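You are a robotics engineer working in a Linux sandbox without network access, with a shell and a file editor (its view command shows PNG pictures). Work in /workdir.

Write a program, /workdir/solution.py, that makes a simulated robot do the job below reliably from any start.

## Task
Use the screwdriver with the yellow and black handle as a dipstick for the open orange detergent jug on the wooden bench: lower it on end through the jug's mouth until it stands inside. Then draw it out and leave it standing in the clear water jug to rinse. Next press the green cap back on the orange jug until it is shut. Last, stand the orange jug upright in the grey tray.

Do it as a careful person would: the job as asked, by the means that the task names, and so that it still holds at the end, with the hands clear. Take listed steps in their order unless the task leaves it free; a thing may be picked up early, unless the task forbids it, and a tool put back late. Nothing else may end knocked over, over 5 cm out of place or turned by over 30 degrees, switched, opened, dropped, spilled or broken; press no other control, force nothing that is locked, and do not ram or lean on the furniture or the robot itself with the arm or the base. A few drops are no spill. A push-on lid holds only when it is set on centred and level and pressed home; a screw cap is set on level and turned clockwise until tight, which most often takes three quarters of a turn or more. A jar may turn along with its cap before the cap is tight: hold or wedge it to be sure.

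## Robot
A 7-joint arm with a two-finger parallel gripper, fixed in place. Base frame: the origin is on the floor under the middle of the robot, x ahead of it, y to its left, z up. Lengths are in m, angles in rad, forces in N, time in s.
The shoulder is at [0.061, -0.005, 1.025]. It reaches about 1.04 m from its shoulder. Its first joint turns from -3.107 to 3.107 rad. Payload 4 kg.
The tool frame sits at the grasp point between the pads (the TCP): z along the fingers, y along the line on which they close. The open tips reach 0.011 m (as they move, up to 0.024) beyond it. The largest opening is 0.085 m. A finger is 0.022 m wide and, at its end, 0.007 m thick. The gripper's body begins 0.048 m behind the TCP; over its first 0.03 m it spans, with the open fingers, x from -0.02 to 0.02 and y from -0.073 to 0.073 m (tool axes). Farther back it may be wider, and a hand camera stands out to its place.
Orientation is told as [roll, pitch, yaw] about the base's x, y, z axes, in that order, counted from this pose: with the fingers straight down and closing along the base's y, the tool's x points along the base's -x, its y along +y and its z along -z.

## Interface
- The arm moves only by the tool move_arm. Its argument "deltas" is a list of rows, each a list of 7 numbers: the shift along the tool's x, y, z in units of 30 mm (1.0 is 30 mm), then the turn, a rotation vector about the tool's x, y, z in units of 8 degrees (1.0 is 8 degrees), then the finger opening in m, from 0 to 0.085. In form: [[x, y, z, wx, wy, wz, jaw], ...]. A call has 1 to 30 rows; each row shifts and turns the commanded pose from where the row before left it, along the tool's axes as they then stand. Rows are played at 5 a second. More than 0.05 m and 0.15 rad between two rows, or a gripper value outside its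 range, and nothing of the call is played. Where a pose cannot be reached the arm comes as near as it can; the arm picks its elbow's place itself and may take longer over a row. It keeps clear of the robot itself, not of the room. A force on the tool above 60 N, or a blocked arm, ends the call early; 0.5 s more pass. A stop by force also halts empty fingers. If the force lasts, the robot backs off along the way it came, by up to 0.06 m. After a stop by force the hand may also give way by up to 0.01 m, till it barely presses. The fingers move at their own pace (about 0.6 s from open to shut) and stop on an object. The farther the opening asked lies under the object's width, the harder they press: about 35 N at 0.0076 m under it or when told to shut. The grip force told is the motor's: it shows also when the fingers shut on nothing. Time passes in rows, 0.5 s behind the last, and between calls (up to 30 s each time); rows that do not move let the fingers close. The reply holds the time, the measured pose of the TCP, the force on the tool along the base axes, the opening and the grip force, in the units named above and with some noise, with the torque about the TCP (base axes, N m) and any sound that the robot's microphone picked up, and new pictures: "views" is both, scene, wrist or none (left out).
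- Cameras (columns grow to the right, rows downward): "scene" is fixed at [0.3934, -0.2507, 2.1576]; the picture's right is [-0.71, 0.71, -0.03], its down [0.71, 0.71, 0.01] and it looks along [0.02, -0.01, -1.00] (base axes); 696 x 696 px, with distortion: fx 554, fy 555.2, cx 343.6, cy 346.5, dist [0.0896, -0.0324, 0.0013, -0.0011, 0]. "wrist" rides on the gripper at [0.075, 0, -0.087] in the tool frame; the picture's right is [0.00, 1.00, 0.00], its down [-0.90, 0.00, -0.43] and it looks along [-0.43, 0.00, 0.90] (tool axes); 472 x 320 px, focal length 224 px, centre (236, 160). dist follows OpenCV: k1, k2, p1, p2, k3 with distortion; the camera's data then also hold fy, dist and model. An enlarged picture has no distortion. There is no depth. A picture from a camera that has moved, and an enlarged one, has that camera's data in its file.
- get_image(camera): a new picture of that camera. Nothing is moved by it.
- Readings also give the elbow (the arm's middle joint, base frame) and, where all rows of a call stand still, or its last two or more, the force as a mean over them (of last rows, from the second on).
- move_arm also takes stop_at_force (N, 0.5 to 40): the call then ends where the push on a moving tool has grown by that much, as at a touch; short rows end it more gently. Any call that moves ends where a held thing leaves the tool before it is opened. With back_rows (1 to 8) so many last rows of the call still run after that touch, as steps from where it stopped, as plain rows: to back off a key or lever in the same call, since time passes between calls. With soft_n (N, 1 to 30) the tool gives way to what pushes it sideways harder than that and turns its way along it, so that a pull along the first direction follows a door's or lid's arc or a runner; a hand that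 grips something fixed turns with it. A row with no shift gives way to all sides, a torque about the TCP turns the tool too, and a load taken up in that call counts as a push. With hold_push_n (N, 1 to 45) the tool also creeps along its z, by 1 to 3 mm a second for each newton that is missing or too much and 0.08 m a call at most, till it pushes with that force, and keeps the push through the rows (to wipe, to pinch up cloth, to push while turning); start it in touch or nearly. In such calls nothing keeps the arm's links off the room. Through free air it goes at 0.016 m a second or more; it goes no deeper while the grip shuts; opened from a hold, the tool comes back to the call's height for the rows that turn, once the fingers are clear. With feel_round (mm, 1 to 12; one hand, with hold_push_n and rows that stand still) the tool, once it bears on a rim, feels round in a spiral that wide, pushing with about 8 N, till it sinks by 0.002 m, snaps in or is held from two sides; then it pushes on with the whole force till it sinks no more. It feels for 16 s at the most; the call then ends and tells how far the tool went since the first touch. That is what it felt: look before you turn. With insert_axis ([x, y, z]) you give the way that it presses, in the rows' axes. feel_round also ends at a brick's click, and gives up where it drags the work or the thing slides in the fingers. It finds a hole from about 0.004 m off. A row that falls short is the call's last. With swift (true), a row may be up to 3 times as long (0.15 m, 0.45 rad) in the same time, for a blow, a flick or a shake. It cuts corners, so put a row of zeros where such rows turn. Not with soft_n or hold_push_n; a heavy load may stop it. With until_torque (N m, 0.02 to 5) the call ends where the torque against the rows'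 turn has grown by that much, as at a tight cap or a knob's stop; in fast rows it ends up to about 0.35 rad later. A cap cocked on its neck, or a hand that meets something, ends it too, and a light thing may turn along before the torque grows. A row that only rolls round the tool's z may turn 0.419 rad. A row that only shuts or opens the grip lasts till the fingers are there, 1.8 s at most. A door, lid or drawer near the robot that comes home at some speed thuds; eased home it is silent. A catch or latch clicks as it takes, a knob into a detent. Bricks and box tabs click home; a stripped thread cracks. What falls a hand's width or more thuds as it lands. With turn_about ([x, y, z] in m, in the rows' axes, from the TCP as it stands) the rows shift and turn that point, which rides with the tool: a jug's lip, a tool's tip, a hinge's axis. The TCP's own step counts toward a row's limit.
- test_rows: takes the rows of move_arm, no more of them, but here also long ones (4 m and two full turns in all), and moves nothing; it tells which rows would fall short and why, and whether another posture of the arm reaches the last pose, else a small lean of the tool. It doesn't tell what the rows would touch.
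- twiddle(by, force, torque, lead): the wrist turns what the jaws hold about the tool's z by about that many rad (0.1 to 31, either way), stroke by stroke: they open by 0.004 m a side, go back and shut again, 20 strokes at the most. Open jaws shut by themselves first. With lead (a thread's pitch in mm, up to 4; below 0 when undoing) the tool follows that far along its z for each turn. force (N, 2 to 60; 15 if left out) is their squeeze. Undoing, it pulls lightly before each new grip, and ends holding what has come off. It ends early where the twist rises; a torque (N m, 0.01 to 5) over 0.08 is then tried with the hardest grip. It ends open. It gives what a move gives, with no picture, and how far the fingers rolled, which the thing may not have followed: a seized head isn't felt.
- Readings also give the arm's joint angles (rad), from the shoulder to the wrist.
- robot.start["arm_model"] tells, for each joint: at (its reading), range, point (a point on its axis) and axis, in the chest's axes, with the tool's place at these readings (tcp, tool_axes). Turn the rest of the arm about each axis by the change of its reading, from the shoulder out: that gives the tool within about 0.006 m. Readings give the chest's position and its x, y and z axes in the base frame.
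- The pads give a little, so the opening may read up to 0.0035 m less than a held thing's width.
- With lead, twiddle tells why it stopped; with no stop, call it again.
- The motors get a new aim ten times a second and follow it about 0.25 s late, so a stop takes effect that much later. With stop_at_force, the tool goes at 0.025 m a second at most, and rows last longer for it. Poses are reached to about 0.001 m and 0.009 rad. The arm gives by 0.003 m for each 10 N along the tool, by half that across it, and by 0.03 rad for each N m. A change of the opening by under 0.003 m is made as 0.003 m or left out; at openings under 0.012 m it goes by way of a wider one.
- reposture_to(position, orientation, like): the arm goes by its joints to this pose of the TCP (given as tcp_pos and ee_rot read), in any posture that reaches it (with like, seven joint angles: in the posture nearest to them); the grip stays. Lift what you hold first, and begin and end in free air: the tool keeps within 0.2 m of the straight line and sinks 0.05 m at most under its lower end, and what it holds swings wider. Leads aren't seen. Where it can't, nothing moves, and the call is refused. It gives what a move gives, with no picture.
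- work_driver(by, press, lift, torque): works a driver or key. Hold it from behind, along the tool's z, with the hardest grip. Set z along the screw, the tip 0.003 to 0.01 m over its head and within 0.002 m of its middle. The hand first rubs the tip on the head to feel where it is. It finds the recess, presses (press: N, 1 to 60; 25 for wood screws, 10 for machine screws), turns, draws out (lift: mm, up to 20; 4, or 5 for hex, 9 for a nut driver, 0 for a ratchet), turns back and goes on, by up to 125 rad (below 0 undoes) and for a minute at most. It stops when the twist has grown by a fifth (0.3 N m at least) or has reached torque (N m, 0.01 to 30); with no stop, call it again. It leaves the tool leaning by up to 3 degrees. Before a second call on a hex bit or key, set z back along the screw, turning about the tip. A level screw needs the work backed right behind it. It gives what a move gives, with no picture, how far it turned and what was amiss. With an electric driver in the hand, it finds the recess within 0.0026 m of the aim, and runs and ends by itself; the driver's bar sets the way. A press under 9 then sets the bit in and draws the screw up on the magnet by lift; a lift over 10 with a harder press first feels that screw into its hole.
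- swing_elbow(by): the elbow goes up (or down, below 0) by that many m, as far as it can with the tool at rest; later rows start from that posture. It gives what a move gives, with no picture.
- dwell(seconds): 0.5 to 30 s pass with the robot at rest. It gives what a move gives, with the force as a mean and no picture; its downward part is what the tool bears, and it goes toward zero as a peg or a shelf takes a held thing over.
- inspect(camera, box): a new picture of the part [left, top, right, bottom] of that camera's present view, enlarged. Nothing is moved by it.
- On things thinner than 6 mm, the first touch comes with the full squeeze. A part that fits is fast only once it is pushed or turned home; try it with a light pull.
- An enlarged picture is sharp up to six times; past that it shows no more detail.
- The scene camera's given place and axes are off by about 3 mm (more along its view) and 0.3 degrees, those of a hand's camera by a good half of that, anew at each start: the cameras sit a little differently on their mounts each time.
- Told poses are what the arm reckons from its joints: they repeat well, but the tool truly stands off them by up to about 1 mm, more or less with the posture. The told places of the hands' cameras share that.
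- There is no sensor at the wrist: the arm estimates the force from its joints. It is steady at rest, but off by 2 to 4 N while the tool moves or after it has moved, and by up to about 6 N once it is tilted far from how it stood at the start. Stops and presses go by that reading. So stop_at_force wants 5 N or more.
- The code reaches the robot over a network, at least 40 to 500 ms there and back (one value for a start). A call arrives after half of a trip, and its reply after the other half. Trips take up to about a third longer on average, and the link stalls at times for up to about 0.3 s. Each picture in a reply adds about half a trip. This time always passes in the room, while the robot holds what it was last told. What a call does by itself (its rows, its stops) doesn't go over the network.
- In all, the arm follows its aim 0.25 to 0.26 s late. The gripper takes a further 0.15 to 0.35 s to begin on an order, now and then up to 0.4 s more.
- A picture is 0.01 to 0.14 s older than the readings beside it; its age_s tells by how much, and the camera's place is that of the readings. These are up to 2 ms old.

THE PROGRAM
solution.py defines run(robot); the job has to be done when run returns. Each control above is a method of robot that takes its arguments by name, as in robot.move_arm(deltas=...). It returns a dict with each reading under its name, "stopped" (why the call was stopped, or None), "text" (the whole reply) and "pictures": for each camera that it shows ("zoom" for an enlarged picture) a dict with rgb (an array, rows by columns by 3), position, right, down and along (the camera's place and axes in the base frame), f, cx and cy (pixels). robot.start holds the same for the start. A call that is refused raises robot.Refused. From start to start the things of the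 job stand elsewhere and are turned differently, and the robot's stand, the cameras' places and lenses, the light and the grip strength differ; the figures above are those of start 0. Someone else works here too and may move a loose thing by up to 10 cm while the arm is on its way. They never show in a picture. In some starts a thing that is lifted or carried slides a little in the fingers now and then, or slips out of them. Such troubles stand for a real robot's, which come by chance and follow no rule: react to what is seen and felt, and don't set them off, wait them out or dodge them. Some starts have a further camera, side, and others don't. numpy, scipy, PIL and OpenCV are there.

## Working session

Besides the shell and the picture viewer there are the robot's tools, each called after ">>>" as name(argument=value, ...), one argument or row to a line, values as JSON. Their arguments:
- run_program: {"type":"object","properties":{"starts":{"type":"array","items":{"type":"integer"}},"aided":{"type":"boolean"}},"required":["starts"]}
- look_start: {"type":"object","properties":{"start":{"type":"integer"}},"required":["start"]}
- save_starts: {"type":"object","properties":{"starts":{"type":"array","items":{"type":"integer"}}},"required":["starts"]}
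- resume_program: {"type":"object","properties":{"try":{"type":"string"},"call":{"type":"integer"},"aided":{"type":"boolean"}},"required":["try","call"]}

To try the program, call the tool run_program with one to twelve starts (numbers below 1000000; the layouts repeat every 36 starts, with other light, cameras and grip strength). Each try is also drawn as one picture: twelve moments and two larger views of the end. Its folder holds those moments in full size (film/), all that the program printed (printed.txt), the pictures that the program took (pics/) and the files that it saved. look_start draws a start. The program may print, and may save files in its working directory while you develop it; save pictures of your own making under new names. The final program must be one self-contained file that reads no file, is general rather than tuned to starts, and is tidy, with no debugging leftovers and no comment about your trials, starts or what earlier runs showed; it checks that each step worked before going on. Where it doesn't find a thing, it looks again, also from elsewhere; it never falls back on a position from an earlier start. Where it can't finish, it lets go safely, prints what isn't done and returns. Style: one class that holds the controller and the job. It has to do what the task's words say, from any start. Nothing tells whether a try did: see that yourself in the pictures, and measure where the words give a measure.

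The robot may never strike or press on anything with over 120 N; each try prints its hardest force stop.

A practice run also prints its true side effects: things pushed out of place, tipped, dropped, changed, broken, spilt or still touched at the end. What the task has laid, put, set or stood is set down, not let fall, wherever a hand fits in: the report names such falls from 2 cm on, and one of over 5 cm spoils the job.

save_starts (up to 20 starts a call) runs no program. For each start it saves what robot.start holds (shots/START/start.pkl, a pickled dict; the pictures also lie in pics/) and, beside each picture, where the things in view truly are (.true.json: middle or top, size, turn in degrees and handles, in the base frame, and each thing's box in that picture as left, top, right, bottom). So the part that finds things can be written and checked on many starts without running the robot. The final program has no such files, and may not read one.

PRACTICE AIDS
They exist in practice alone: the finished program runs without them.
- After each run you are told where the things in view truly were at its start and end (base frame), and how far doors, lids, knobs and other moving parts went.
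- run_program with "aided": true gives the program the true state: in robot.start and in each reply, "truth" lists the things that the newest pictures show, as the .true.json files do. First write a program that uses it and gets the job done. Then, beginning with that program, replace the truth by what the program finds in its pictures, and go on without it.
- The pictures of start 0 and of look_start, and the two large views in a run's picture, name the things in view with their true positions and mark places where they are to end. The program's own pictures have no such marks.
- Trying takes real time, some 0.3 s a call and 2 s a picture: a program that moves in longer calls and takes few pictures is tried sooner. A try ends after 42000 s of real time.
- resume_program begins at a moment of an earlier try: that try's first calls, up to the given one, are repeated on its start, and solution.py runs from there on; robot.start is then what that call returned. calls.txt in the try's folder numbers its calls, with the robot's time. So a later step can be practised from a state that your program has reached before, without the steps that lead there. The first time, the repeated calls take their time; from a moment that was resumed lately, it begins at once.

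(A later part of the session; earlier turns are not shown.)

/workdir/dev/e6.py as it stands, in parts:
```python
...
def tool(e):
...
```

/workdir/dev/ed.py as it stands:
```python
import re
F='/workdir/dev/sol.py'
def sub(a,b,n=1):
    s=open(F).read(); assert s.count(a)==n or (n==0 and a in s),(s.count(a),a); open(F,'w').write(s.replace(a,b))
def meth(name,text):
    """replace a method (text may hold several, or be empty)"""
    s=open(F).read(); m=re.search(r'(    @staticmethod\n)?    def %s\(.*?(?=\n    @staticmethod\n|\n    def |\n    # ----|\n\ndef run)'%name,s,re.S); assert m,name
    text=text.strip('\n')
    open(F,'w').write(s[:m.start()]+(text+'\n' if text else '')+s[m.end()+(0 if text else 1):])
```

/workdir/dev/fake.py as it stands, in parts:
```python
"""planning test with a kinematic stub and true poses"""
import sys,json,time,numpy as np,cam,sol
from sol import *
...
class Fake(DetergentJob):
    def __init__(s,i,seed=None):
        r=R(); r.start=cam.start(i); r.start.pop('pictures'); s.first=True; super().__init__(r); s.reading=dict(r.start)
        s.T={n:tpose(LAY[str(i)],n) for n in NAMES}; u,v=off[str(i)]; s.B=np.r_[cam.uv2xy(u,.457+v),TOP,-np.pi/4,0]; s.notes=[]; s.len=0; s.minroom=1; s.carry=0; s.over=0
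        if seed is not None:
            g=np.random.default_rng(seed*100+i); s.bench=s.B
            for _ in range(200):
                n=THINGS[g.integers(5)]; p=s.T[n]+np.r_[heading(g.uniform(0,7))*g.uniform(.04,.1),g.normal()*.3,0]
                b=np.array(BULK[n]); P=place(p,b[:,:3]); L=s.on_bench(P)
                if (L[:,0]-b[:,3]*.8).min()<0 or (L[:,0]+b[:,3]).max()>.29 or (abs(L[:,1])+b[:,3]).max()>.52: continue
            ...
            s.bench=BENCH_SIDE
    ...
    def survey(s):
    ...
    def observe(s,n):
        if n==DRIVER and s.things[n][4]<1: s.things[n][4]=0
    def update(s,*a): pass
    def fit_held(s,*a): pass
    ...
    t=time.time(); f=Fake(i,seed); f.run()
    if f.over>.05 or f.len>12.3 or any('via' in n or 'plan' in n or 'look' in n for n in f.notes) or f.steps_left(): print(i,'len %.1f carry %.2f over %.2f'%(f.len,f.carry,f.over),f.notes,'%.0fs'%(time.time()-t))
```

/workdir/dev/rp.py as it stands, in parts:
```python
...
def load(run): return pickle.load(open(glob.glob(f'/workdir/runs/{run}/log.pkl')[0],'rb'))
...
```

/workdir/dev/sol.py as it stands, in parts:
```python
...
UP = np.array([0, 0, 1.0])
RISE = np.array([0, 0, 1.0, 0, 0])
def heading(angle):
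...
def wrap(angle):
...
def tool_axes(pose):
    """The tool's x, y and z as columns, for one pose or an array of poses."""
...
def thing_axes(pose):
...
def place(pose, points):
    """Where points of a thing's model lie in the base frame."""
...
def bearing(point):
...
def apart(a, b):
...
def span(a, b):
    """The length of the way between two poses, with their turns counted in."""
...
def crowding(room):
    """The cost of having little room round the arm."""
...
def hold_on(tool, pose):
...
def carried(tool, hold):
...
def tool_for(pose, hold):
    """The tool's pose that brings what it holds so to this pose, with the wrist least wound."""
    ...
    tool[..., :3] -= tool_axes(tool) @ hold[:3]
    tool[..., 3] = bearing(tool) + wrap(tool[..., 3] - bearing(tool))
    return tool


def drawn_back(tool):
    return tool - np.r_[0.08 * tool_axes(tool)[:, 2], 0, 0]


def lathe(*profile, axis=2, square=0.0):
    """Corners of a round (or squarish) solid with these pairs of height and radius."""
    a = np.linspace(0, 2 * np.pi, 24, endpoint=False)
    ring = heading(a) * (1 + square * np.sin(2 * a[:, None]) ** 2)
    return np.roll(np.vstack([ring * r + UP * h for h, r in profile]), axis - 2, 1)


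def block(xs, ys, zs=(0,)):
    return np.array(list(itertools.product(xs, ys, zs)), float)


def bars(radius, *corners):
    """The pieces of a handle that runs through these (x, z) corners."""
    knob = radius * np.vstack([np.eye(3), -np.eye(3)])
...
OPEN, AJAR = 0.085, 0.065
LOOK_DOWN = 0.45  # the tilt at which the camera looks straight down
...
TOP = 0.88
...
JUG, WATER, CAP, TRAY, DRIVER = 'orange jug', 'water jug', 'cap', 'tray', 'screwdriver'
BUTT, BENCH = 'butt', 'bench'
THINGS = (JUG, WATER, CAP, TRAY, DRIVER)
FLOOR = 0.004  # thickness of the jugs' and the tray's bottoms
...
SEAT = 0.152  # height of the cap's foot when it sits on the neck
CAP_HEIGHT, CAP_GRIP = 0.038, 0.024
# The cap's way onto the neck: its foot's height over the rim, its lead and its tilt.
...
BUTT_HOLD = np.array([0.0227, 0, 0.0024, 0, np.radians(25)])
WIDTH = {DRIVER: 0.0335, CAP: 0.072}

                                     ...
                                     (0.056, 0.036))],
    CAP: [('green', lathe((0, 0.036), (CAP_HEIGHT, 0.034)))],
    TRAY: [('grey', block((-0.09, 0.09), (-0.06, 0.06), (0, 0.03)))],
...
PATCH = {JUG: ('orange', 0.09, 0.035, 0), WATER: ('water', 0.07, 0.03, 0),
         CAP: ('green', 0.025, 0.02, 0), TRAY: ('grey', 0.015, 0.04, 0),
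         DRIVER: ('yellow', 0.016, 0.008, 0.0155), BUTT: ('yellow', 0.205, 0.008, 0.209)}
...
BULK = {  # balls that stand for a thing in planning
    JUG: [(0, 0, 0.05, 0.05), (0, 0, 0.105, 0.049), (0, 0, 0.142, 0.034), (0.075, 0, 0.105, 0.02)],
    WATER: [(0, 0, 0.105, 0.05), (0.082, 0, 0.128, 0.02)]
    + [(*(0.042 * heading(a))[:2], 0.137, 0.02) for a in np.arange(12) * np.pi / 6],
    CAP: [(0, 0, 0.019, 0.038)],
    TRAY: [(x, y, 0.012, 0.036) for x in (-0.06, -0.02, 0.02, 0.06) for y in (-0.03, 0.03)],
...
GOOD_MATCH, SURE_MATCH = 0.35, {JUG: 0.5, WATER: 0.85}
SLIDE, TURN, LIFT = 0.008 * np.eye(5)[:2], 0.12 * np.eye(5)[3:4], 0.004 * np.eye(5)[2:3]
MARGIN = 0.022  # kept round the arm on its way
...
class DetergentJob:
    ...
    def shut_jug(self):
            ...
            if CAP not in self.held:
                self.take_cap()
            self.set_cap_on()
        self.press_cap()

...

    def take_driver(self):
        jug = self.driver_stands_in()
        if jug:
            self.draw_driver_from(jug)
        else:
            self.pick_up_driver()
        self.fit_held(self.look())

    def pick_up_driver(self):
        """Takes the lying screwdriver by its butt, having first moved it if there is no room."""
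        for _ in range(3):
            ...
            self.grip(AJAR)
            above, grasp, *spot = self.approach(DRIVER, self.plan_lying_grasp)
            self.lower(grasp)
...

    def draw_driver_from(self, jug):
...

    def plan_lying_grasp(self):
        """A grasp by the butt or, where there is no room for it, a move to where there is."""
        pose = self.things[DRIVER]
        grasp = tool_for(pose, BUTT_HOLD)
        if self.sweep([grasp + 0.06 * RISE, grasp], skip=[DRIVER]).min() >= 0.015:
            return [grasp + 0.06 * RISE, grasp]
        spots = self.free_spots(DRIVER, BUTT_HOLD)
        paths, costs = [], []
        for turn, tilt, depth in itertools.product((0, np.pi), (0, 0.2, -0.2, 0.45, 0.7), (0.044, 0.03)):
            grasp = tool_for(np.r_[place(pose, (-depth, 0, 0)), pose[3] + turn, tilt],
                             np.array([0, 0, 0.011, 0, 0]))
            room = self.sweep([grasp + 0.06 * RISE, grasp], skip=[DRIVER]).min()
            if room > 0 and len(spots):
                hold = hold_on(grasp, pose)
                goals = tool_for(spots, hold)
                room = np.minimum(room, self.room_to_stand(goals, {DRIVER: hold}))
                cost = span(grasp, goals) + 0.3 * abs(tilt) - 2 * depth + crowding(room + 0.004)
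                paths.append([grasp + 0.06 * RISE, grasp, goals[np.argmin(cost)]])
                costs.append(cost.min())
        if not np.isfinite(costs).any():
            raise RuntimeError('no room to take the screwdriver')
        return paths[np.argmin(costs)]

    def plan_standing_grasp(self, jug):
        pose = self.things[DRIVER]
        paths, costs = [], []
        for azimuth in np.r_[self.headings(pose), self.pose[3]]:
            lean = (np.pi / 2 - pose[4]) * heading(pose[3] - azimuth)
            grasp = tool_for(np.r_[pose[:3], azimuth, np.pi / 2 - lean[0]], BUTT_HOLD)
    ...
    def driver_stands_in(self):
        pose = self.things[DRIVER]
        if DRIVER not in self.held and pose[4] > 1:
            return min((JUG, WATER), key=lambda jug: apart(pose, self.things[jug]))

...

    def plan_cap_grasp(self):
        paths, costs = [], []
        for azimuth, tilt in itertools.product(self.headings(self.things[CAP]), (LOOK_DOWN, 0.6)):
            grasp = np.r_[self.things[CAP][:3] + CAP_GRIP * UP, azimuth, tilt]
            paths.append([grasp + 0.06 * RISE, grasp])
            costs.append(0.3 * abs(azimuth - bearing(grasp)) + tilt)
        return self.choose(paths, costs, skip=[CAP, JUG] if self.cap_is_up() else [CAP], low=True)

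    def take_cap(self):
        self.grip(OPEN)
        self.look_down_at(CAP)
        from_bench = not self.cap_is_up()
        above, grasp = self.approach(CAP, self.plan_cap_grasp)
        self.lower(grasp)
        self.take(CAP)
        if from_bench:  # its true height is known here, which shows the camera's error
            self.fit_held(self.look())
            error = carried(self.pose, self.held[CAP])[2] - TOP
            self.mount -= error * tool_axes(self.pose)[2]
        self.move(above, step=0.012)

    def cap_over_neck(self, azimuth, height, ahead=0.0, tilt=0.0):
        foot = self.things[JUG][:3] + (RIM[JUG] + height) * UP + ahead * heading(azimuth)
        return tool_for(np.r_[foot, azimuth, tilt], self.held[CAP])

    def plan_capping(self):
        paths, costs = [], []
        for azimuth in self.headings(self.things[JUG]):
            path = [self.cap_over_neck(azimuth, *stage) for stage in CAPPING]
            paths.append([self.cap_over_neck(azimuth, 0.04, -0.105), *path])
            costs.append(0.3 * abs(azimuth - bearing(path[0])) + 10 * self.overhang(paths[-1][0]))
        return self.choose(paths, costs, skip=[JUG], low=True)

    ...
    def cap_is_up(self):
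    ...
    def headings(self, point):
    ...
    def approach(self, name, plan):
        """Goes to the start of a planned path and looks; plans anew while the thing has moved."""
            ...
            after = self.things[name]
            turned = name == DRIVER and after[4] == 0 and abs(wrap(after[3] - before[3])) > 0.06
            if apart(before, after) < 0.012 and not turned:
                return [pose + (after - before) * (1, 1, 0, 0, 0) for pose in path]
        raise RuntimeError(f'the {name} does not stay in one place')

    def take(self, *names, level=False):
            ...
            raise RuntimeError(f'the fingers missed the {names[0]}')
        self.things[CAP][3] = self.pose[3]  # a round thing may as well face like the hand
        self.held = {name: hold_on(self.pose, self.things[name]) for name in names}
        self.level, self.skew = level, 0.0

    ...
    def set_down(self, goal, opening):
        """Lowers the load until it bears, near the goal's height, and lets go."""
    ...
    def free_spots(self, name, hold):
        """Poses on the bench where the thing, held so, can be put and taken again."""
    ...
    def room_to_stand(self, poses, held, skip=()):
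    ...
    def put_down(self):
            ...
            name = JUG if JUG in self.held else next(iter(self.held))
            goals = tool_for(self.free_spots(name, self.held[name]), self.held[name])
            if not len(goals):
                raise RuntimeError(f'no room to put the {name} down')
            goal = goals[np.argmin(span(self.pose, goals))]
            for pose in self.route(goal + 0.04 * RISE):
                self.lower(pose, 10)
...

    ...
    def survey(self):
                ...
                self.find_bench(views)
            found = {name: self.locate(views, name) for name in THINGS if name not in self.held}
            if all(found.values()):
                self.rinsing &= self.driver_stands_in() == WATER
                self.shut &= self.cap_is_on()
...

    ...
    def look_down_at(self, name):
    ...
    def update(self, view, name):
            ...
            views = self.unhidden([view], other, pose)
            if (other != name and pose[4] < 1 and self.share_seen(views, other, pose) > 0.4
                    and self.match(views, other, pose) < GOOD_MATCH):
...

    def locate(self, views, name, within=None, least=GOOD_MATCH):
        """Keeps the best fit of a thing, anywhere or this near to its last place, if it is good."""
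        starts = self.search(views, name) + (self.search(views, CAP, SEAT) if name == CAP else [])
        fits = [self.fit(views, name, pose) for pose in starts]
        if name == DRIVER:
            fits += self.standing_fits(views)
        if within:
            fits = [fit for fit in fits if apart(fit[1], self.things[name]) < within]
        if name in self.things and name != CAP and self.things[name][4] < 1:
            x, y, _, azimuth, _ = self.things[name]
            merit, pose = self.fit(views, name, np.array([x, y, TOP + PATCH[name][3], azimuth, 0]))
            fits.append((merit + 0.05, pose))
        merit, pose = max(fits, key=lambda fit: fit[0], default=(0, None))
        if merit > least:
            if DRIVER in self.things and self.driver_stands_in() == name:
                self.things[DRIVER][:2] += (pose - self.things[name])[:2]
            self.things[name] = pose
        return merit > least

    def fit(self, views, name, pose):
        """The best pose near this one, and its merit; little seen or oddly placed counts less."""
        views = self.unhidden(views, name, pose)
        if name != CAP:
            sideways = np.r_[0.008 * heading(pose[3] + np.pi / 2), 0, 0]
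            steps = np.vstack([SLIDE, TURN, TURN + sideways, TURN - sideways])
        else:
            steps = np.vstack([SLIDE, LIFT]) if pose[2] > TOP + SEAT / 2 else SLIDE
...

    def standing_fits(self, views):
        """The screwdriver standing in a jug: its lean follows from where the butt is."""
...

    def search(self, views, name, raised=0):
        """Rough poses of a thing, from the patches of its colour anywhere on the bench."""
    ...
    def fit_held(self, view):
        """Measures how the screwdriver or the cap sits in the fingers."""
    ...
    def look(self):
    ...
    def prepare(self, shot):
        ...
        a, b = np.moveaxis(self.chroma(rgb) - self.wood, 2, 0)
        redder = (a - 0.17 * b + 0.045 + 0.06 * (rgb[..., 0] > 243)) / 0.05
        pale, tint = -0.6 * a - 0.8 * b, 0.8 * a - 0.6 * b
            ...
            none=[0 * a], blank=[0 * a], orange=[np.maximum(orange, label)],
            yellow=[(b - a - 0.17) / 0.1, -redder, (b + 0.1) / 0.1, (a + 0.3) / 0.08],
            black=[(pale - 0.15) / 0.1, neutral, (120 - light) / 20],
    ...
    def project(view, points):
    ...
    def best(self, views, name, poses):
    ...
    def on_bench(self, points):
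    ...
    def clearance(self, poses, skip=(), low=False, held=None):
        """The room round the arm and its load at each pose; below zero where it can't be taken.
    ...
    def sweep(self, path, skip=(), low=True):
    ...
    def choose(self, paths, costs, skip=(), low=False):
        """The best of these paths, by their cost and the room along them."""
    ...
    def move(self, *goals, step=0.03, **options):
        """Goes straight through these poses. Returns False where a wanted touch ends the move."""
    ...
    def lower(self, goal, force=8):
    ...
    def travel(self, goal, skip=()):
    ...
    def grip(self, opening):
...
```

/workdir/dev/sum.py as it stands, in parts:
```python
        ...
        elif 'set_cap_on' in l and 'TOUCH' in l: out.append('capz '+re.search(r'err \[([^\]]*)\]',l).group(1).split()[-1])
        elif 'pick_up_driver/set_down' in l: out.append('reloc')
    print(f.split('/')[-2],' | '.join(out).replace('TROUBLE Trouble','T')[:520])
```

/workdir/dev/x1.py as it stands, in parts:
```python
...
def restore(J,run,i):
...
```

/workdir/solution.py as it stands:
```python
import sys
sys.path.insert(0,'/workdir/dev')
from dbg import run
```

```bash
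cd /workdir/dev; cp sol.py sol_v1.py; cat > p1.py <<'E'
from ed import *
sub('''    tool[..., 3] = bearing(tool) + wrap(tool[..., 3] - bearing(tool))
    return tool
''','''    tool[..., 3] = bearing(tool) + wrap(tool[..., 3] - bearing(tool))
    tool[..., 4] = wrap(tool[..., 4])
    return tool


def on_end(pose):
    """Whether a thing's x axis is upright: a standing screwdriver, or a cap on its side."""
    return abs(np.sin(pose[4])) > 0.8


def facing(pose, azimuth):
    """The same pose of a round thing, told with this heading."""
    return np.r_[pose[:3], azimuth, pose[4] * np.copysign(1, np.cos(pose[3] - azimuth))]


def rested(name, pose):
    """The nearest pose in which a thing rests on the bench."""
    tilt = np.pi / 2 * np.round(pose[4] / (np.pi / 2)) if name == CAP else 0
    height = PATCH[name][3] + CAP_RADIUS * abs(np.sin(tilt)) + CAP_HEIGHT * (np.cos(tilt) < -0.5)
    return np.r_[pose[:2], TOP + height, pose[3], tilt]
''')
sub('CAP_HEIGHT, CAP_GRIP = 0.038, 0.024','CAP_RADIUS, CAP_HEIGHT, CAP_GRIP = 0.036, 0.038, 0.024\nTURNING = (0.97, 0.97 - np.pi / 2)  # tilts of the tool between which it gives the cap a quarter turn')
sub("lathe((0, 0.036), (CAP_HEIGHT, 0.034))","lathe((0, CAP_RADIUS), (CAP_HEIGHT, 0.034))")
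sub('WIDTH = {DRIVER: 0.0335, CAP: 0.072}','WIDTH, OPENING = {DRIVER: 0.0335, CAP: 0.072}, {DRIVER: AJAR, CAP: OPEN}')
meth('take_driver','''
    def take_driver(self):
        jug = self.driver_stands_in()
        if jug:
            self.draw_driver_from(jug)
        else:
            self.pick_up(DRIVER, self.plan_lying_grasp)
            self.move(self.pose + 0.06 * RISE, step=0.012)
        self.fit_held(self.look())
''')
meth('pick_up_driver','')
meth('plan_lying_grasp','''
    def plan_lying_grasp(self):
        """A grasp by the butt or, where there is no room for it, a move to where there is."""
        pose = self.things[DRIVER]
        grasp = tool_for(pose, BUTT_HOLD)
        paths = [[grasp + 0.06 * RISE, grasp]]
        room = self.sweep(paths[0], skip=[DRIVER]).min()
        if room >= 0.015:
            return paths[0]
        costs = [2 + crowding(room)]
        spots = self.spots_for(DRIVER, 0)
        later = self.room_to_stand(tool_for(spots, BUTT_HOLD), {DRIVER: BUTT_HOLD})
        spots, later = (each[np.argsort(-later)[:600]] for each in (spots, later))
        for turn, tilt, depth in itertools.product((0, np.pi), (0, 0.2, -0.2, 0.45, 0.7), (0.044, 0.03)):
            grasp = tool_for(np.r_[place(pose, (-depth, 0, 0)), pose[3] + turn, tilt],
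                             np.array([0, 0, 0.011, 0, 0]))
            hold = hold_on(grasp, pose)
            goals = tool_for(spots, hold)
            room = np.minimum(self.sweep([grasp + 0.06 * RISE, grasp], skip=[DRIVER]).min(),
                              self.room_to_stand(goals, {DRIVER: hold}))
            cost = (span(grasp, goals) + 0.3 * abs(tilt) - 2 * depth + crowding(room + 0.004)
                    + crowding(later - 0.008))
            paths.append([grasp + 0.06 * RISE, grasp, goals[np.argmin(cost)]])
            costs.append(cost.min())
        if not np.isfinite(costs).any():
            raise RuntimeError('no room to take the screwdriver')
        return paths[np.argmin(costs)]
''')
meth('plan_cap_grasp','''
    def plan_cap_grasp(self):
        if self.things[CAP][4]:
            return self.plan_cap_turn()
        paths, costs = [], []
        for azimuth, tilt in itertools.product(self.headings(self.things[CAP]), (LOOK_DOWN, 0.6)):
            grasp = np.r_[self.things[CAP][:3] + CAP_GRIP * UP, azimuth, tilt]
            paths.append([grasp + 0.06 * RISE, grasp])
            costs.append(0.3 * abs(azimuth - bearing(grasp)) + tilt)
        return self.choose(paths, costs, skip=[CAP, JUG] if self.cap_is_up() else [CAP], low=True)

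    def plan_cap_turn(self):
        """A quarter turn toward upright, for a cap that lies on its side or upside down."""
        pose = self.things[CAP]
        middle = place(pose, (0, 0, CAP_GRIP if on_end(pose) else CAP_HEIGHT - CAP_GRIP))
        paths, costs = [], []
        for azimuth in pose[3] + np.arange(0, 6.2, np.pi if on_end(pose) else np.pi / 12):
            for tilt, after in itertools.permutations(TURNING):
                if np.cos(facing(pose, azimuth)[4] + after - tilt) > -0.5:
                    grasp = tool_for(np.r_[middle, azimuth, tilt], np.zeros(5))
                    paths.append([grasp + 0.06 * RISE, grasp])
                    costs.append(span(self.pose, grasp))
        above, grasp = self.choose(paths, costs, skip=[CAP], low=True)
        hold = hold_on(grasp, facing(pose, grasp[3]))
        goals = tool_for(self.spots_for(CAP, sum(TURNING) - grasp[4] + hold[4]), hold)
        room = self.room_to_stand(goals, {CAP: hold})
        if not on_end(pose):  # the second quarter turn needs room, too
            regrasps = goals + (0, 0, 0, np.pi, 0), goals * (1, 1, 1, 1, -1) + (0, 0, 0, 0, sum(TURNING))
            room = np.minimum(room, np.maximum(*(
                self.clearance(tool_for(poses, np.zeros(5)), [CAP], True) for poses in regrasps)))
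        return [above, grasp, self.nearest_with_room(grasp, goals, room)]
''')
meth('take_cap','''
    def take_cap(self):
        self.pick_up(CAP, self.plan_cap_grasp)
        if self.things[CAP][2] < TOP + SEAT / 2:  # its known height shows the camera's error
            self.fit_held(self.look())
            error = carried(self.pose, self.held[CAP])[2] - TOP
            self.mount -= error * tool_axes(self.pose)[2]
        self.move(self.pose + 0.06 * RISE, step=0.012)
''')
sub('''            turned = name == DRIVER and after[4] == 0 and abs(wrap(after[3] - before[3])) > 0.06
            if apart(before, after) < 0.012 and not turned:
                return [pose + (after - before) * (1, 1, 0, 0, 0) for pose in path]
        raise RuntimeError(f'the {name} does not stay in one place')
''','''            turn = (thing_axes(after) - thing_axes(before))[:, 0 if name == DRIVER else 2]
            if apart(before, after) < 0.012 and np.linalg.norm(turn) < 0.07:
                return [pose + (after - before) * (1, 1, 0, 0, 0) for pose in path]
        raise RuntimeError(f'the {name} does not stay in one place')

    def pick_up(self, name, plan):
        """Grips a thing, having first moved it wherever the plan ends with a place for it."""
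        for _ in range(5):
            self.look_down_at(name)
            self.grip(OPENING[name])
            _, grasp, *spot = self.approach(name, plan)
            self.lower(grasp)
            self.take(name, level=bool(spot))
            if not spot:
                return
            self.move(grasp + 0.04 * RISE, step=0.01)
            self.travel(spot[0] + 0.04 * RISE)
            self.set_down(spot[0], OPENING[name])
            self.move(self.pose + 0.06 * RISE)
        raise RuntimeError(f'the {name} does not come to lie as needed')
''')
sub("        self.things[CAP][3] = self.pose[3]  # a round thing may as well face like the hand\n","        if CAP in names:\n            self.things[CAP] = facing(self.things[CAP], self.pose[3])\n")
meth('free_spots','''
    def spots_for(self, name, tilt):
        """Poses, drawn at random, in which a thing rests well on the bench with this tilt."""
        spots = self.random.uniform((0, -0.46, 0, 0, 0), (0.28, 0.46, 0, 2 * np.pi, 0), (12000, 5))
        spots[:, :3] = place(self.bench, spots[:, :3])
        spots[:, [2, 4]] = rested(name, tilt * np.eye(5)[4])[[2, 4]]
        bulk = np.array(BULK[name])
        inward = self.on_bench(spots[:, None, :3] + bulk[:, :3] @ thing_axes(spots).swapaxes(1, 2))
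        return spots[(np.abs(inward[..., 0] - 0.15) + bulk[:, 3]).max(1) < 0.135]

    @staticmethod
    def nearest_with_room(start, goals, room):
        costs = span(start, goals) + crowding(room - 0.004)
        if np.isinf(costs.min()):
            raise RuntimeError('no room on the bench')
        return goals[np.argmin(costs)]
''')
sub('''            goals = tool_for(self.free_spots(name, self.held[name]), self.held[name])
            if not len(goals):
                raise RuntimeError(f'no room to put the {name} down')
            goal = goals[np.argmin(span(self.pose, goals))]
''','''            hold = self.held[name]
            goals = tool_for(self.spots_for(name, carried(self.pose, hold)[4]), hold)
            goal = self.nearest_with_room(self.pose, goals, self.room_to_stand(goals, self.held))
''')
sub('''            found = {name: self.locate(views, name) for name in THINGS if name not in self.held}
            if all(found.values()):
''','''            found = {name: name in self.held or self.locate(views, name, REACH.get(name))
                     for name in THINGS}
            if found[DRIVER] and self.driver_stands_in():  # it hides much of that jug
                found[self.driver_stands_in()] = True
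            if all(found.values()):
''')
sub("SLIDE, TURN, LIFT =","REACH = {JUG: 0.2, WATER: 0.2, TRAY: 0.2}  # how far from its last place a thing is looked for\nSLIDE, TURN, LIFT =")
sub("THINGS = (JUG, WATER, CAP, TRAY, DRIVER)","THINGS = (JUG, TRAY, WATER, CAP, DRIVER)")
meth('locate','''
    def locate(self, views, name, within=None, least=GOOD_MATCH):
        """Keeps the best fit of a thing, anywhere or this near to its last place, if it is good."""
        fits = [self.fit(views, name, pose) for pose in self.search(views, name)]
        if name == DRIVER:
            fits += self.standing_fits(views)
        if name == CAP:
            fits += self.side_fits(views, [pose for _, pose in fits])
            fits += [self.fit(views, CAP, pose) for pose in self.search(views, CAP, SEAT)]
        if name == WATER and TRAY in self.things:  # the tray has the water's colour
            fits = [fit for fit in fits if apart(fit[1], self.things[TRAY]) > 0.08]
        last = self.things.get(name)
        if last is not None:
            fits = [fit for fit in fits if not within or apart(fit[1], last) < within]
            if on_end(last) == (name == CAP):
                merit, pose = self.fit(views, name, rested(name, last))
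                fits.append((merit + 0.05, pose))
        merit, pose = max(fits, key=lambda fit: fit[0], default=(0, None))
        if merit > least:
            if DRIVER in self.things and self.driver_stands_in() == name:
                self.things[DRIVER][:2] += (pose - last)[:2]
            if name == CAP and pose[2] == TOP and self.looks_hollow(views, pose):
                pose = rested(CAP, pose + np.pi * np.eye(5)[4])
            self.things[name] = pose
        return merit > least
''')
sub('''        if name != CAP:
            sideways =''','''        if name != CAP or on_end(pose):
            sideways =''')
sub('''    def search(self, views, name, raised=0):''','''    def side_fits(self, views, poses):
        """The cap lying on its side at these places."""
        for x, y, *_ in poses:
            turned = [rested(CAP, np.r_[(x, y, 0) + CAP_HEIGHT / 2 * heading(a), a, np.pi / 2])
                      for a in np.arange(0, np.pi, 0.2)]
            merit, pose = self.fit(views, CAP, self.best(views, CAP, turned))
            yield merit - 0.1, pose

    def looks_hollow(self, views, pose):
        """Whether the cap shows the dark ring of its inside."""
        view = min(views, key=lambda view: apart(view['position'], pose))
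        rings = np.arange(0.016, 0.0315, 0.001)[:, None, None] * heading(np.arange(0, 6.2, 0.2))
        at = self.project(view, pose[:3] + CAP_HEIGHT * UP + rings).astype(np.float32)
        light = np.log(cv2.remap(view['rgb'], at, None, cv2.INTER_LINEAR).mean(2) + 10)
        return np.percentile(light[:3].mean(0) - light[8:].min(0), 25) > 0.14

    def search(self, views, name, raised=0):''')
sub("        redder = (a - 0.17 * b + 0.045 + 0.06 * (rgb[..., 0] > 243)) / 0.05","        glare = rgb[..., 0] > 243\n        redder = (a - 0.17 * b + 0.045 + 0.06 * glare) / 0.05")
sub("(b + 0.1) / 0.1, (a + 0.3) / 0.08],","(b + 0.1) / 0.1, (a + 0.3) / 0.08 + 3 * glare],")
sub("            if (other != name and pose[4] < 1 and","            if (other != name and not on_end(pose) and")
sub("        if DRIVER not in self.held and pose[4] > 1:","        if DRIVER not in self.held and on_end(pose):")
E
python p1.py && python - <<'E'
import re
s=open('/workdir/dev/fake.py').read()
s=s.replace("if n==DRIVER and s.things[n][4]<1: s.things[n][4]=0","if n==DRIVER and s.things[n][4]<1: s.things[n][4]=0\n        if n==CAP and not s.cap_is_up() and CAP not in s.held: s.things[n]=rested(n,s.things[n]); s.things[n][4]=wrap(s.things[n][4])")
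s=s.replace("        if seed is not None:\n","        if os.environ.get('CAPT'): s.T[CAP]=rested(CAP,s.T[CAP]+(0,0,0,np.random.default_rng(i).uniform(0,7),float(os.environ['CAPT'])))\n        if seed is not None:\n").replace("import sys,","import os,sys,")
open('/workdir/dev/fake.py','w').write(s)
E
time timeout 550 python fake.py -
```

```text
2 len 9.2 carry 3.93 over 0.00 ['2via'] 1s
4 len 10.6 carry 4.43 over 0.00 ['shift 0.22 t-0.2', '2via'] 4s
5 len 11.1 carry 4.72 over 0.00 ['shift 0.22 t0.0', '2via'] 4s
6 len 11.4 carry 4.97 over 0.01 ['shift 0.33 t0.0', '2via', '2via', '4via', '2via'] 7s
7 len 10.1 carry 4.28 over 0.00 ['shift 0.16 t0.0', '2via'] 3s
8 len 10.8 carry 4.42 over 0.00 ['shift 0.32 t0.0', '2via', '2via'] 5s
12 len 10.6 carry 4.70 over 0.01 ['shift 0.26 t0.0', '2via', '2via', '2via'] 4s
14 len 9.9 carry 4.15 over 0.01 ['shift 0.12 t0.0', '2via', 'plan_cap_grasp 9'] 3s
16 len 11.0 carry 4.58 over 0.00 ['shift 0.12 t0.7', '2via'] 4s
17 len 9.1 carry 3.94 over 0.02 ['2via'] 1s
20 len 10.7 carry 4.26 over 0.01 ['shift 0.26 t0.5', '2via'] 3s
24 len 9.9 carry 4.23 over 0.02 ['shift 0.25 t-0.2', '2via'] 3s
25 len 10.8 carry 4.15 over 0.00 ['shift 0.15 t-0.2', '2via', '2via', '2via'] 4s
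26 len 9.9 carry 3.93 over 0.00 ['shift 0.14 t0.0', '2via', '2via'] 4s
31 len 10.2 carry 4.32 over 0.02 ['shift 0.07 t0.0', '2via'] 4s
33 len 10.9 carry 5.02 over 0.00 ['shift 0.45 t0.0', '3via', '2via'] 6s
34 len 11.0 carry 4.74 over 0.00 ['shift 0.34 t0.0', '2via'] 4s
real	1m44.224s
user	1m39.328s
sys	0m5.003s
```

```bash
cd /workdir/dev; sed -i "s/  if f.over>.05 or f.len>12.3.*: print(i,/  if f.over>.05 or f.steps_left() or os.environ.get('ALL'): print(i,/" fake.py; sed -i "s/^    if f.over>.05 or f.len>12.3 or any('via' in n or 'plan' in n or 'look' in n for n in f.notes) or f.steps_left()/    if f.over>.05 or f.steps_left() or os.environ.get('ALL')/" fake.py; tail -2 fake.py; (CAPT=3.14159 timeout 560 python fake.py - > /tmp/f1.txt 2>&1 &) ; CAPT=1.5708 timeout 560 python fake.py - ; sleep 100; echo ---; cat /tmp/f1.txt
```

```text
    t=time.time(); f=Fake(i,seed); f.run()
    if f.over>.05 or f.steps_left() or os.environ.get('ALL'): print(i,'len %.1f carry %.2f over %.2f'%(f.len,f.carry,f.over),f.notes,'%.0fs'%(time.time()-t))
Trouble: no pose of the arm has room
3 len 6.2 carry 2.52 over 0.02 [] 1s
Trouble: no pose of the arm has room
4 len 7.4 carry 3.12 over 0.00 ['shift 0.22 t-0.2', '2via'] 4s
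Trouble: no pose of the arm has room
5 len 7.8 carry 3.40 over 0.00 ['shift 0.22 t0.0', '2via'] 4s
Trouble: no pose of the arm has room
6 len 8.3 carry 3.96 over 0.01 ['shift 0.33 t0.0', '2via', '2via', '4via'] 7s
Trouble: no pose of the arm has room
7 len 7.4 carry 3.14 over 0.00 ['shift 0.16 t0.0'] 3s
Trouble: no pose of the arm has room
9 len 6.9 carry 3.31 over 0.00 [] 1s
Trouble: no pose of the arm has room
10 len 7.4 carry 3.21 over 0.00 ['shift 0.21 t0.0'] 3s
Trouble: no pose of the arm has room
12 len 7.2 carry 3.01 over 0.00 ['shift 0.26 t0.0', '2via'] 3s
Trouble: no pose of the arm has room
13 len 7.0 carry 2.92 over 0.00 ['shift 0.24 t0.0'] 3s
Trouble: no pose of the arm has room
14 len 7.3 carry 3.15 over 0.01 ['shift 0.12 t0.0'] 3s
Trouble: no pose of the arm has room
17 len 6.1 carry 2.74 over 0.02 [] 1s
Trouble: no pose of the arm has room
20 len 7.4 carry 3.25 over 0.01 ['shift 0.26 t0.2', '3via'] 3s
Trouble: no pose of the arm has room
22 len 6.6 carry 2.92 over 0.00 [] 0s
Trouble: no pose of the arm has room
25 len 7.2 carry 2.82 over 0.00 ['shift 0.20 t0.2', '2via', '2via'] 5s
Trouble: no pose of the arm has room
27 len 8.0 carry 3.49 over 0.00 ['shift 0.47 t-0.2'] 3s
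Trouble: no pose of the arm has room
28 len 6.1 carry 2.86 over 0.00 [] 1s
Trouble: no pose of the arm has room
30 len 7.7 carry 3.48 over 0.00 ['shift 0.29 t0.0'] 4s
Trouble: no pose of the arm has room
31 len 7.4 carry 3.22 over 0.01 ['shift 0.07 t0.0', '2via'] 3s
Trouble: no pose of the arm has room
34 len 7.9 carry 3.43 over 0.00 ['shift 0.34 t0.0', '2via'] 4s
---
Trouble: no pose of the arm has room
5 len 9.0 carry 3.88 over 0.00 ['shift 0.22 t0.0', '2via'] 6s
Trouble: no pose of the arm has room
12 len 8.8 carry 3.52 over 0.00 ['shift 0.26 t0.0', '2via', 'plan_cap_turn 14'] 5s
Trouble: no pose of the arm has room
16 len 8.4 carry 3.67 over 0.00 ['shift 0.12 t0.7', '2via'] 6s
Trouble: no pose of the arm has room
25 len 9.0 carry 3.44 over 0.00 ['shift 0.15 t-0.2', '2via', '2via', '2via'] 7s
Trouble: no pose of the arm has room
30 len 9.6 carry 4.32 over 0.00 ['shift 0.29 t0.0'] 6s
Trouble: no pose of the arm has room
32 len 6.9 carry 2.97 over 0.01 [] 3s
```

```bash
cd /workdir/dev; cat > p1.py <<'E'
from ed import *
meth('plan_cap_turn','''
    def plan_cap_turn(self):
        """A quarter turn toward upright for a fallen cap, or a move to where that has room."""
        pose = self.things[CAP]
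        middle = place(pose, (0, 0, CAP_GRIP if on_end(pose) else CAP_HEIGHT - CAP_GRIP))

        def turn_by(grasp):
            turn = sum(TURNING) - 2 * grasp[4]
            return turn * (abs(turn) > 1.5 and np.cos(facing(pose, grasp[3])[4] + turn) > -0.5)

        azimuths = pose[3] + np.arange(0, 6.2, np.pi if on_end(pose) else np.pi / 12)
        grasps = [tool_for(np.r_[middle, azimuth, tilt], np.zeros(5))
                  for azimuth, tilt in itertools.product(azimuths, (*TURNING, -0.3, 0, 0.3, 0.6))]
        above, grasp = self.choose([[grasp + 0.06 * RISE, grasp] for grasp in grasps],
                                   [span(self.pose, grasp) - abs(turn_by(grasp)) for grasp in grasps],
                                   skip=[CAP], low=True)
        pose = facing(pose, grasp[3])
        hold, tilt = hold_on(grasp, pose), pose[4] + turn_by(grasp)
        goals = tool_for(self.spots_for(CAP, tilt), hold)
        room = self.room_to_stand(goals, {CAP: hold})
        if np.cos(tilt) < 0.5:  # the next quarter turn needs room, too
            regrasps = (tool_for(goals * (1, 1, 1, 1, 0) + (0, 0, 0, back, each), np.zeros(5))
                        for back, each in zip((0, np.pi), TURNING[::1 if np.sin(tilt) > 0 else -1]))
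            room = np.minimum(room, np.max([self.clearance(each, [CAP], True) for each in regrasps], 0))
        return [above, grasp, self.nearest_with_room(grasp, goals, room)]
''')
E
python p1.py; (CAPT=3.14159 timeout 560 python fake.py - > /tmp/f1.txt 2>&1 &) ; CAPT=1.5708 timeout 560 python fake.py - ; sleep 60; echo ---; cat /tmp/f1.txt
```

```text
Trouble: no pose of the arm has room
3 len 6.2 carry 2.52 over 0.02 [] 1s
Trouble: the cap does not come to lie as needed
4 len 9.9 carry 3.74 over 0.00 ['shift 0.22 t-0.2', '2via'] 15s
Trouble: the cap does not come to lie as needed
10 len 10.1 carry 3.77 over 0.00 ['shift 0.21 t0.0'] 15s
Trouble: the cap does not come to lie as needed
28 len 9.1 carry 3.61 over 0.00 [] 12s
Trouble: the cap does not come to lie as needed
30 len 11.1 carry 4.15 over 0.00 ['shift 0.29 t0.0'] 14s
Trouble: the cap does not come to lie as needed
34 len 10.7 carry 3.96 over 0.00 ['shift 0.34 t0.0', '2via'] 14s
---
Trouble: the cap does not come to lie as needed
5 len 11.7 carry 4.31 over 0.00 ['shift 0.22 t0.0', '2via'] 16s
Trouble: the cap does not come to lie as needed
16 len 10.6 carry 4.09 over 0.00 ['shift 0.12 t0.7', '2via'] 15s
Trouble: the cap does not come to lie as needed
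30 len 12.1 carry 4.76 over 0.00 ['shift 0.29 t0.0'] 13s
```

```bash
cd /workdir/dev; cat > p1.py <<'E'
from ed import *
sub("span(self.pose, grasp) - abs(turn_by(grasp))","span(self.pose, grasp) - 2 * abs(turn_by(grasp))")
sub("np.max([self.clearance(each, [CAP], True) for each in regrasps], 0))","np.max([self.room_to_stand(each, {}, [CAP]) for each in regrasps], 0))")
E
python p1.py; (CAPT=3.14159 timeout 560 python fake.py - 5 16 30 12 25 32 > /tmp/f1.txt 2>&1 &) ; CAPT=1.5708 timeout 560 python fake.py - 3 4 10 28 30 34; sleep 30; echo ---; cat /tmp/f1.txt; cat > d3.py <<'E'
import os; os.environ['CAPT']='1.5708'
from fake import *
f=Fake(3); f.survey()
for n,p in f.things.items(): print(n,f.on_bench(p[:3]),np.degrees(wrap(p[3]-f.bench[3])))
E
python d3.py
```

```text
Trouble: no pose of the arm has room
3 len 6.2 carry 2.52 over 0.02 [] 1s
---
Trouble: no room on the bench
12 len 7.1 carry 3.01 over 0.00 ['shift 0.26 t0.0', '2via', 'plan_cap_turn 14'] 7s
orange jug [ 0.199 -0.143  0.   ] 9.0
water jug [ 0.119 -0.407  0.   ] -17.00000000000001
cap [0.107 0.199 0.036] -145.64864942701834
tray [0.143 0.341 0.   ] 94.0
screwdriver [ 0.081 -0.074  0.015] 76.0
```

```bash
cd /workdir; grep -n " 18[0-9]\.\| 19[0-3]\." runs/017_start35/calls.txt | cut -c1-120; head -3 runs/017_start35/calls.txt | cut -c1-150; cat > dev/x4.py <<'E'
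"""resume with a logged belief and go on with the job"""
from dbg import *
import dbg,json
from x1 import restore
C=json.load(open('/workdir/dev/x4.json'))
class X(Dbg):
    def run(s):
        restore(s,C['run'],C['pic'])
        for k in C['done']: setattr(s,k,True)
        super().run()
def run(robot): dbg.run(robot,X)
E
echo '{"run":"017_start35","pic":20,"done":["dipped","rinsing"]}' > dev/x4.json; printf "import sys\nsys.path.insert(0,'/workdir/dev')\nfrom x4 import run\n" > solution.py
```

```text
74:74 181.8 s move_arm
75:75 183.6 s move_arm
76:76 187.0 s move_arm
77:77 188.0 s move_arm
78:78 190.6 s move_arm
79:79 191.6 s move_arm
1 0.9 s move_arm
2 1.9 s move_arm
3 8.7 s move_arm
```

>>> resume_program(
  try="017_start35",
  call=75,
  aided=true,
)

```text
start 35: the program ran to its end; ended at 398 s after 95 calls; force stops 0; side effects: none; picture: runs/018_start35/film.png
truly, at the start (base frame, m): flat screwdriver middle [0.341, -0.371, 0.895], turned -114.0 degrees; detergent jug middle [0.434, -0.485, 0.962], turned -104.0 degrees; water jug middle [0.138, -0.664, 0.955], turned -83.0 degrees; odds and ends tray middle [0.707, -0.048, 0.895], turned 92.0 degrees; detergent jug cap middle [0.595, -0.183, 0.899], turned 135.0 degrees
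truly, at the end (base frame, m): flat screwdriver middle [0.129, -0.664, 0.988], turned 72.0 degrees; detergent jug middle [0.708, -0.055, 0.966], turned -88.0 degrees; water jug middle [0.138, -0.664, 0.955], turned -83.0 degrees; odds and ends tray middle [0.707, -0.048, 0.895], turned 92.0 degrees
truly, parts that move: bumpers drawer slides from 0 (shut) to 105 (open) mm: -0 at the start, -0 to -0 on the way, -0 at the end; sandpaper drawer slides from 0 (shut) to 320 (open) mm: 0 at the start, 0 to 0 on the way, 0 at the end; end caps drawer slides from 0 (shut) to 105 (open) mm: 0 at the start, 0 to 0 on the way, 0 at the end; brass screws drawer slides from 0 (shut) to 105 (open) mm: 0 at the start, 0 to 0 on the way, 0 at the end; spacers drawer slides from 0 (shut) to 105 (open) mm: -0 at the start, -0 to -0 on the way, -0 at the end; driver drawer slides from 0 (shut) to 320 (open) mm: 0 at the start, 0 to 0 on the way, 0 at the end; eye screws drawer slides from 0 (shut) to 105 (open) mm: 0 at the start, 0 to 0 on the way, 0 at the end; large plugs drawer slides from 0 (shut) to 105 (open) mm: 0 at the start, 0 to 0 on the way, 0 at the end
```

```bash
cd /workdir; python dev/sum.py 018; grep -n "TROUBLE\|loc cap\|TOUCH\|grip" runs/018_start35/log.txt | cut -c1-200 | head -50
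```

```text
018_start35 199 P2 NOT water jug | 199 P2 MOVED cap [ -34   54 -107] | 209 P3 MOVED cap [-3 -2 38] | 209 P3 err cap [ 2  0 38] | 219 P4 NOT tray | 219 P4 err cap [-2  1 38] | grip 34.2 | 246 P5 err cap [20  8 20] | 253 P6 NOT tray | 253 P6 err cap [20  8 20] | capz 12 | 335 snap@press_cap F22.1 | 351 P16 NOT water jug | 398 P21 err orange jug [13  7 -3] | 398 P21 NOT water jug
3:188  grip 0.085 0.0851 0.0
13:199   loc cap True [ 0.49  -0.194  0.88   0.     0.   ] moved [ -34   54 -107]
17:209   loc cap True [ 0.487 -0.196  0.918  0.     3.142] moved [-3 -2 38] err [ 2  0 38] 37
18:210  grip 0.085 0.0851 0.1
22:219   loc cap True [ 0.483 -0.195  0.918  0.     3.142] moved [-4  1  0] err [-2  1 38] 37
24:225  grip 0 0.0712 34.2
27:239  mv shut_jug/take_cap/pick_up/set_down [ 0.511 -0.229  0.901  0.341 -0.601] 1 err [ 0  0 17] [-0.6, 0.6, -0.5] 0.0709 TOUCH
28:240  grip 0.085 0.0851 0.1
32:246   loc cap True [ 0.524 -0.217  0.916  0.315  1.571] moved [ 0  7 -2] err [20  8 20] 91
33:247  grip 0.085 0.0851 0.1
37:253   loc cap True [ 0.524 -0.217  0.916  0.308  1.571] moved [0 0 0] err [20  8 20] 91
39:258  grip 0 0.0728 34.3
42:272  mv shut_jug/take_cap/pick_up/set_down [ 0.502 -0.225  0.889  1.653 -0.601] 1 err [ 1  0 14] [-0.9, 0.7, 0.5] 0.0728 TOUCH
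43:274  grip 0.085 0.0851 0.0
47:281   loc cap True [ 0.506 -0.225  0.88   0.     0.   ] moved [3 0 1] err [3 1 0] 35
48:282  grip 0.085 0.0851 0.0
51:285   loc cap True [ 0.505 -0.226  0.88   0.     0.   ] moved [ 0 -1  0] err [2 0 0] 35
53:290  grip 0 0.0716 35.0
67:314  mv shut_jug/set_cap_on [ 0.447 -0.472  1.042 -0.883  0.45 ] 1 err [ 1  0 12] [0.3, 1.6, 0.4] 0.0712 TOUCH
68:315  grip 0.085 0.0847 0.0
71:318   loc cap True [ 0.445 -0.465  1.033  0.     0.   ] moved [-1  1  1] err [2 0 1] 59
74:320   loc cap True [ 0.445 -0.465  1.034  0.     0.   ] moved [0 0 1] err [2 0 2] 59
75:323  grip 0 0.0 18.7
76:327  mv shut_jug/press_cap [ 0.443 -0.463  1.084 -0.879  0.45 ] 1 err [ 0  0 12] [-0.3, 0.2, 0.8] 0.0 TOUCH
87:338  grip 0.085 0.0851 0.1
89:339   loc cap True [ 0.445 -0.465  1.033  0.     0.   ] moved [ 1  0 -1] err [2 0 2] 59
99:354   loc cap True [ 0.446 -0.464  1.031  0.     0.   ] moved [ 0  1 -2] err [3 1 0] 59
101:360  grip 0 0.0728 34.7
107:379  mv stow_jug/set_down [ 0.708 -0.032  1.045 -0.318  0.45 ] 1 err [-1  0 15] [-1.7, 1.1, -0.7] 0.0728 TOUCH
108:380  grip 0.085 0.0851 0.0
111:382  grip 0.085 0.0851 0.0
121:398   loc cap True [ 0.712 -0.03   1.034  0.     0.   ] moved [ 5  2 -1]
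```

View /workdir/runs/018_start35/film.png

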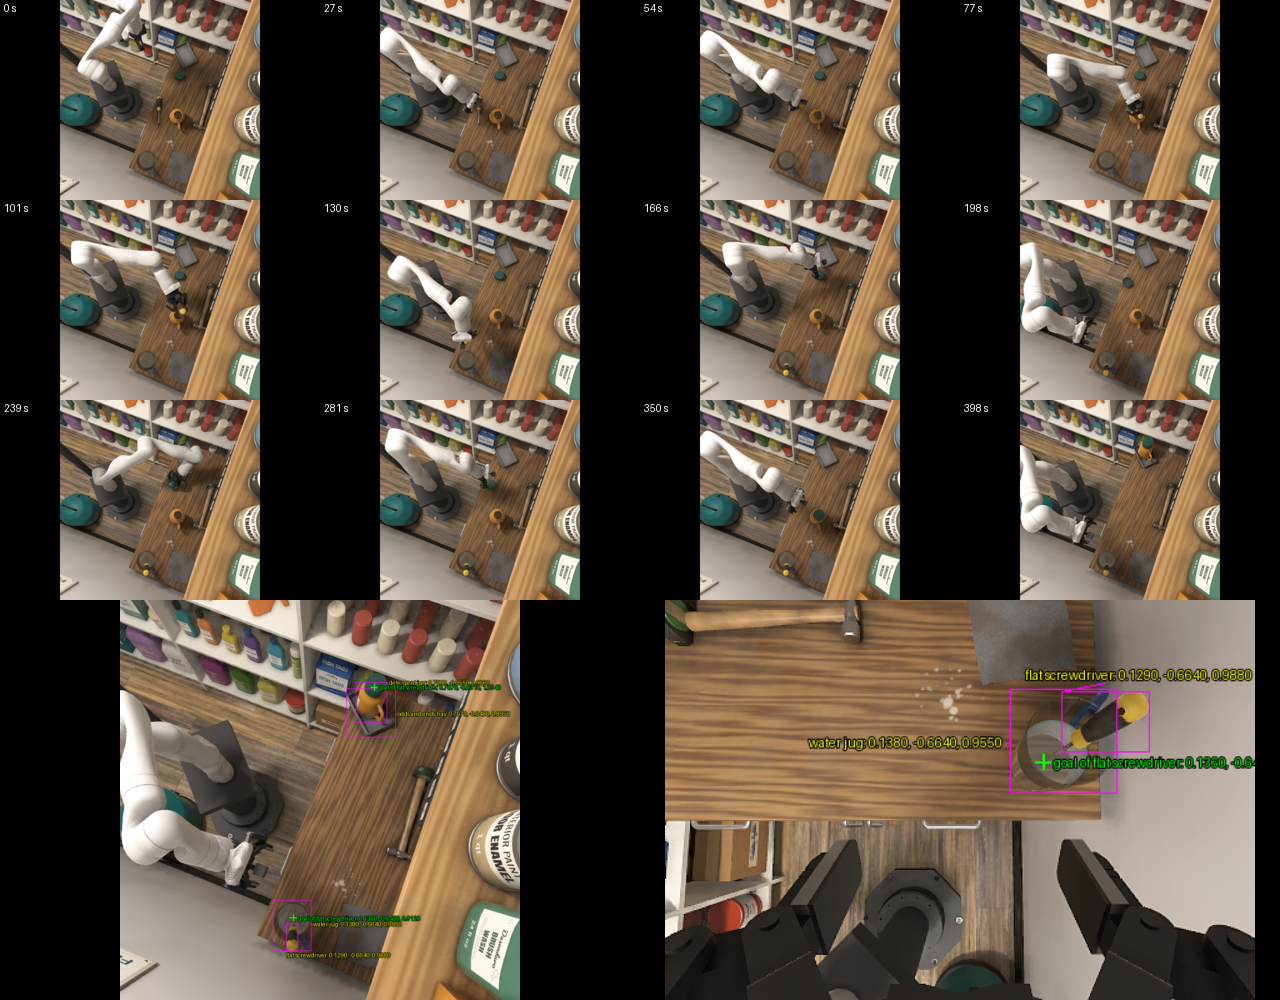

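```bash
cd /workdir; printf "import sys\nsys.path.insert(0,'/workdir/dev')\nfrom dbg import run\n" > solution.py; sed -i "s/elif 'pick_up_driver\/set_down' in l/elif 'pick_up\/set_down' in l/" dev/sum.py
```

```text
(no output)
```

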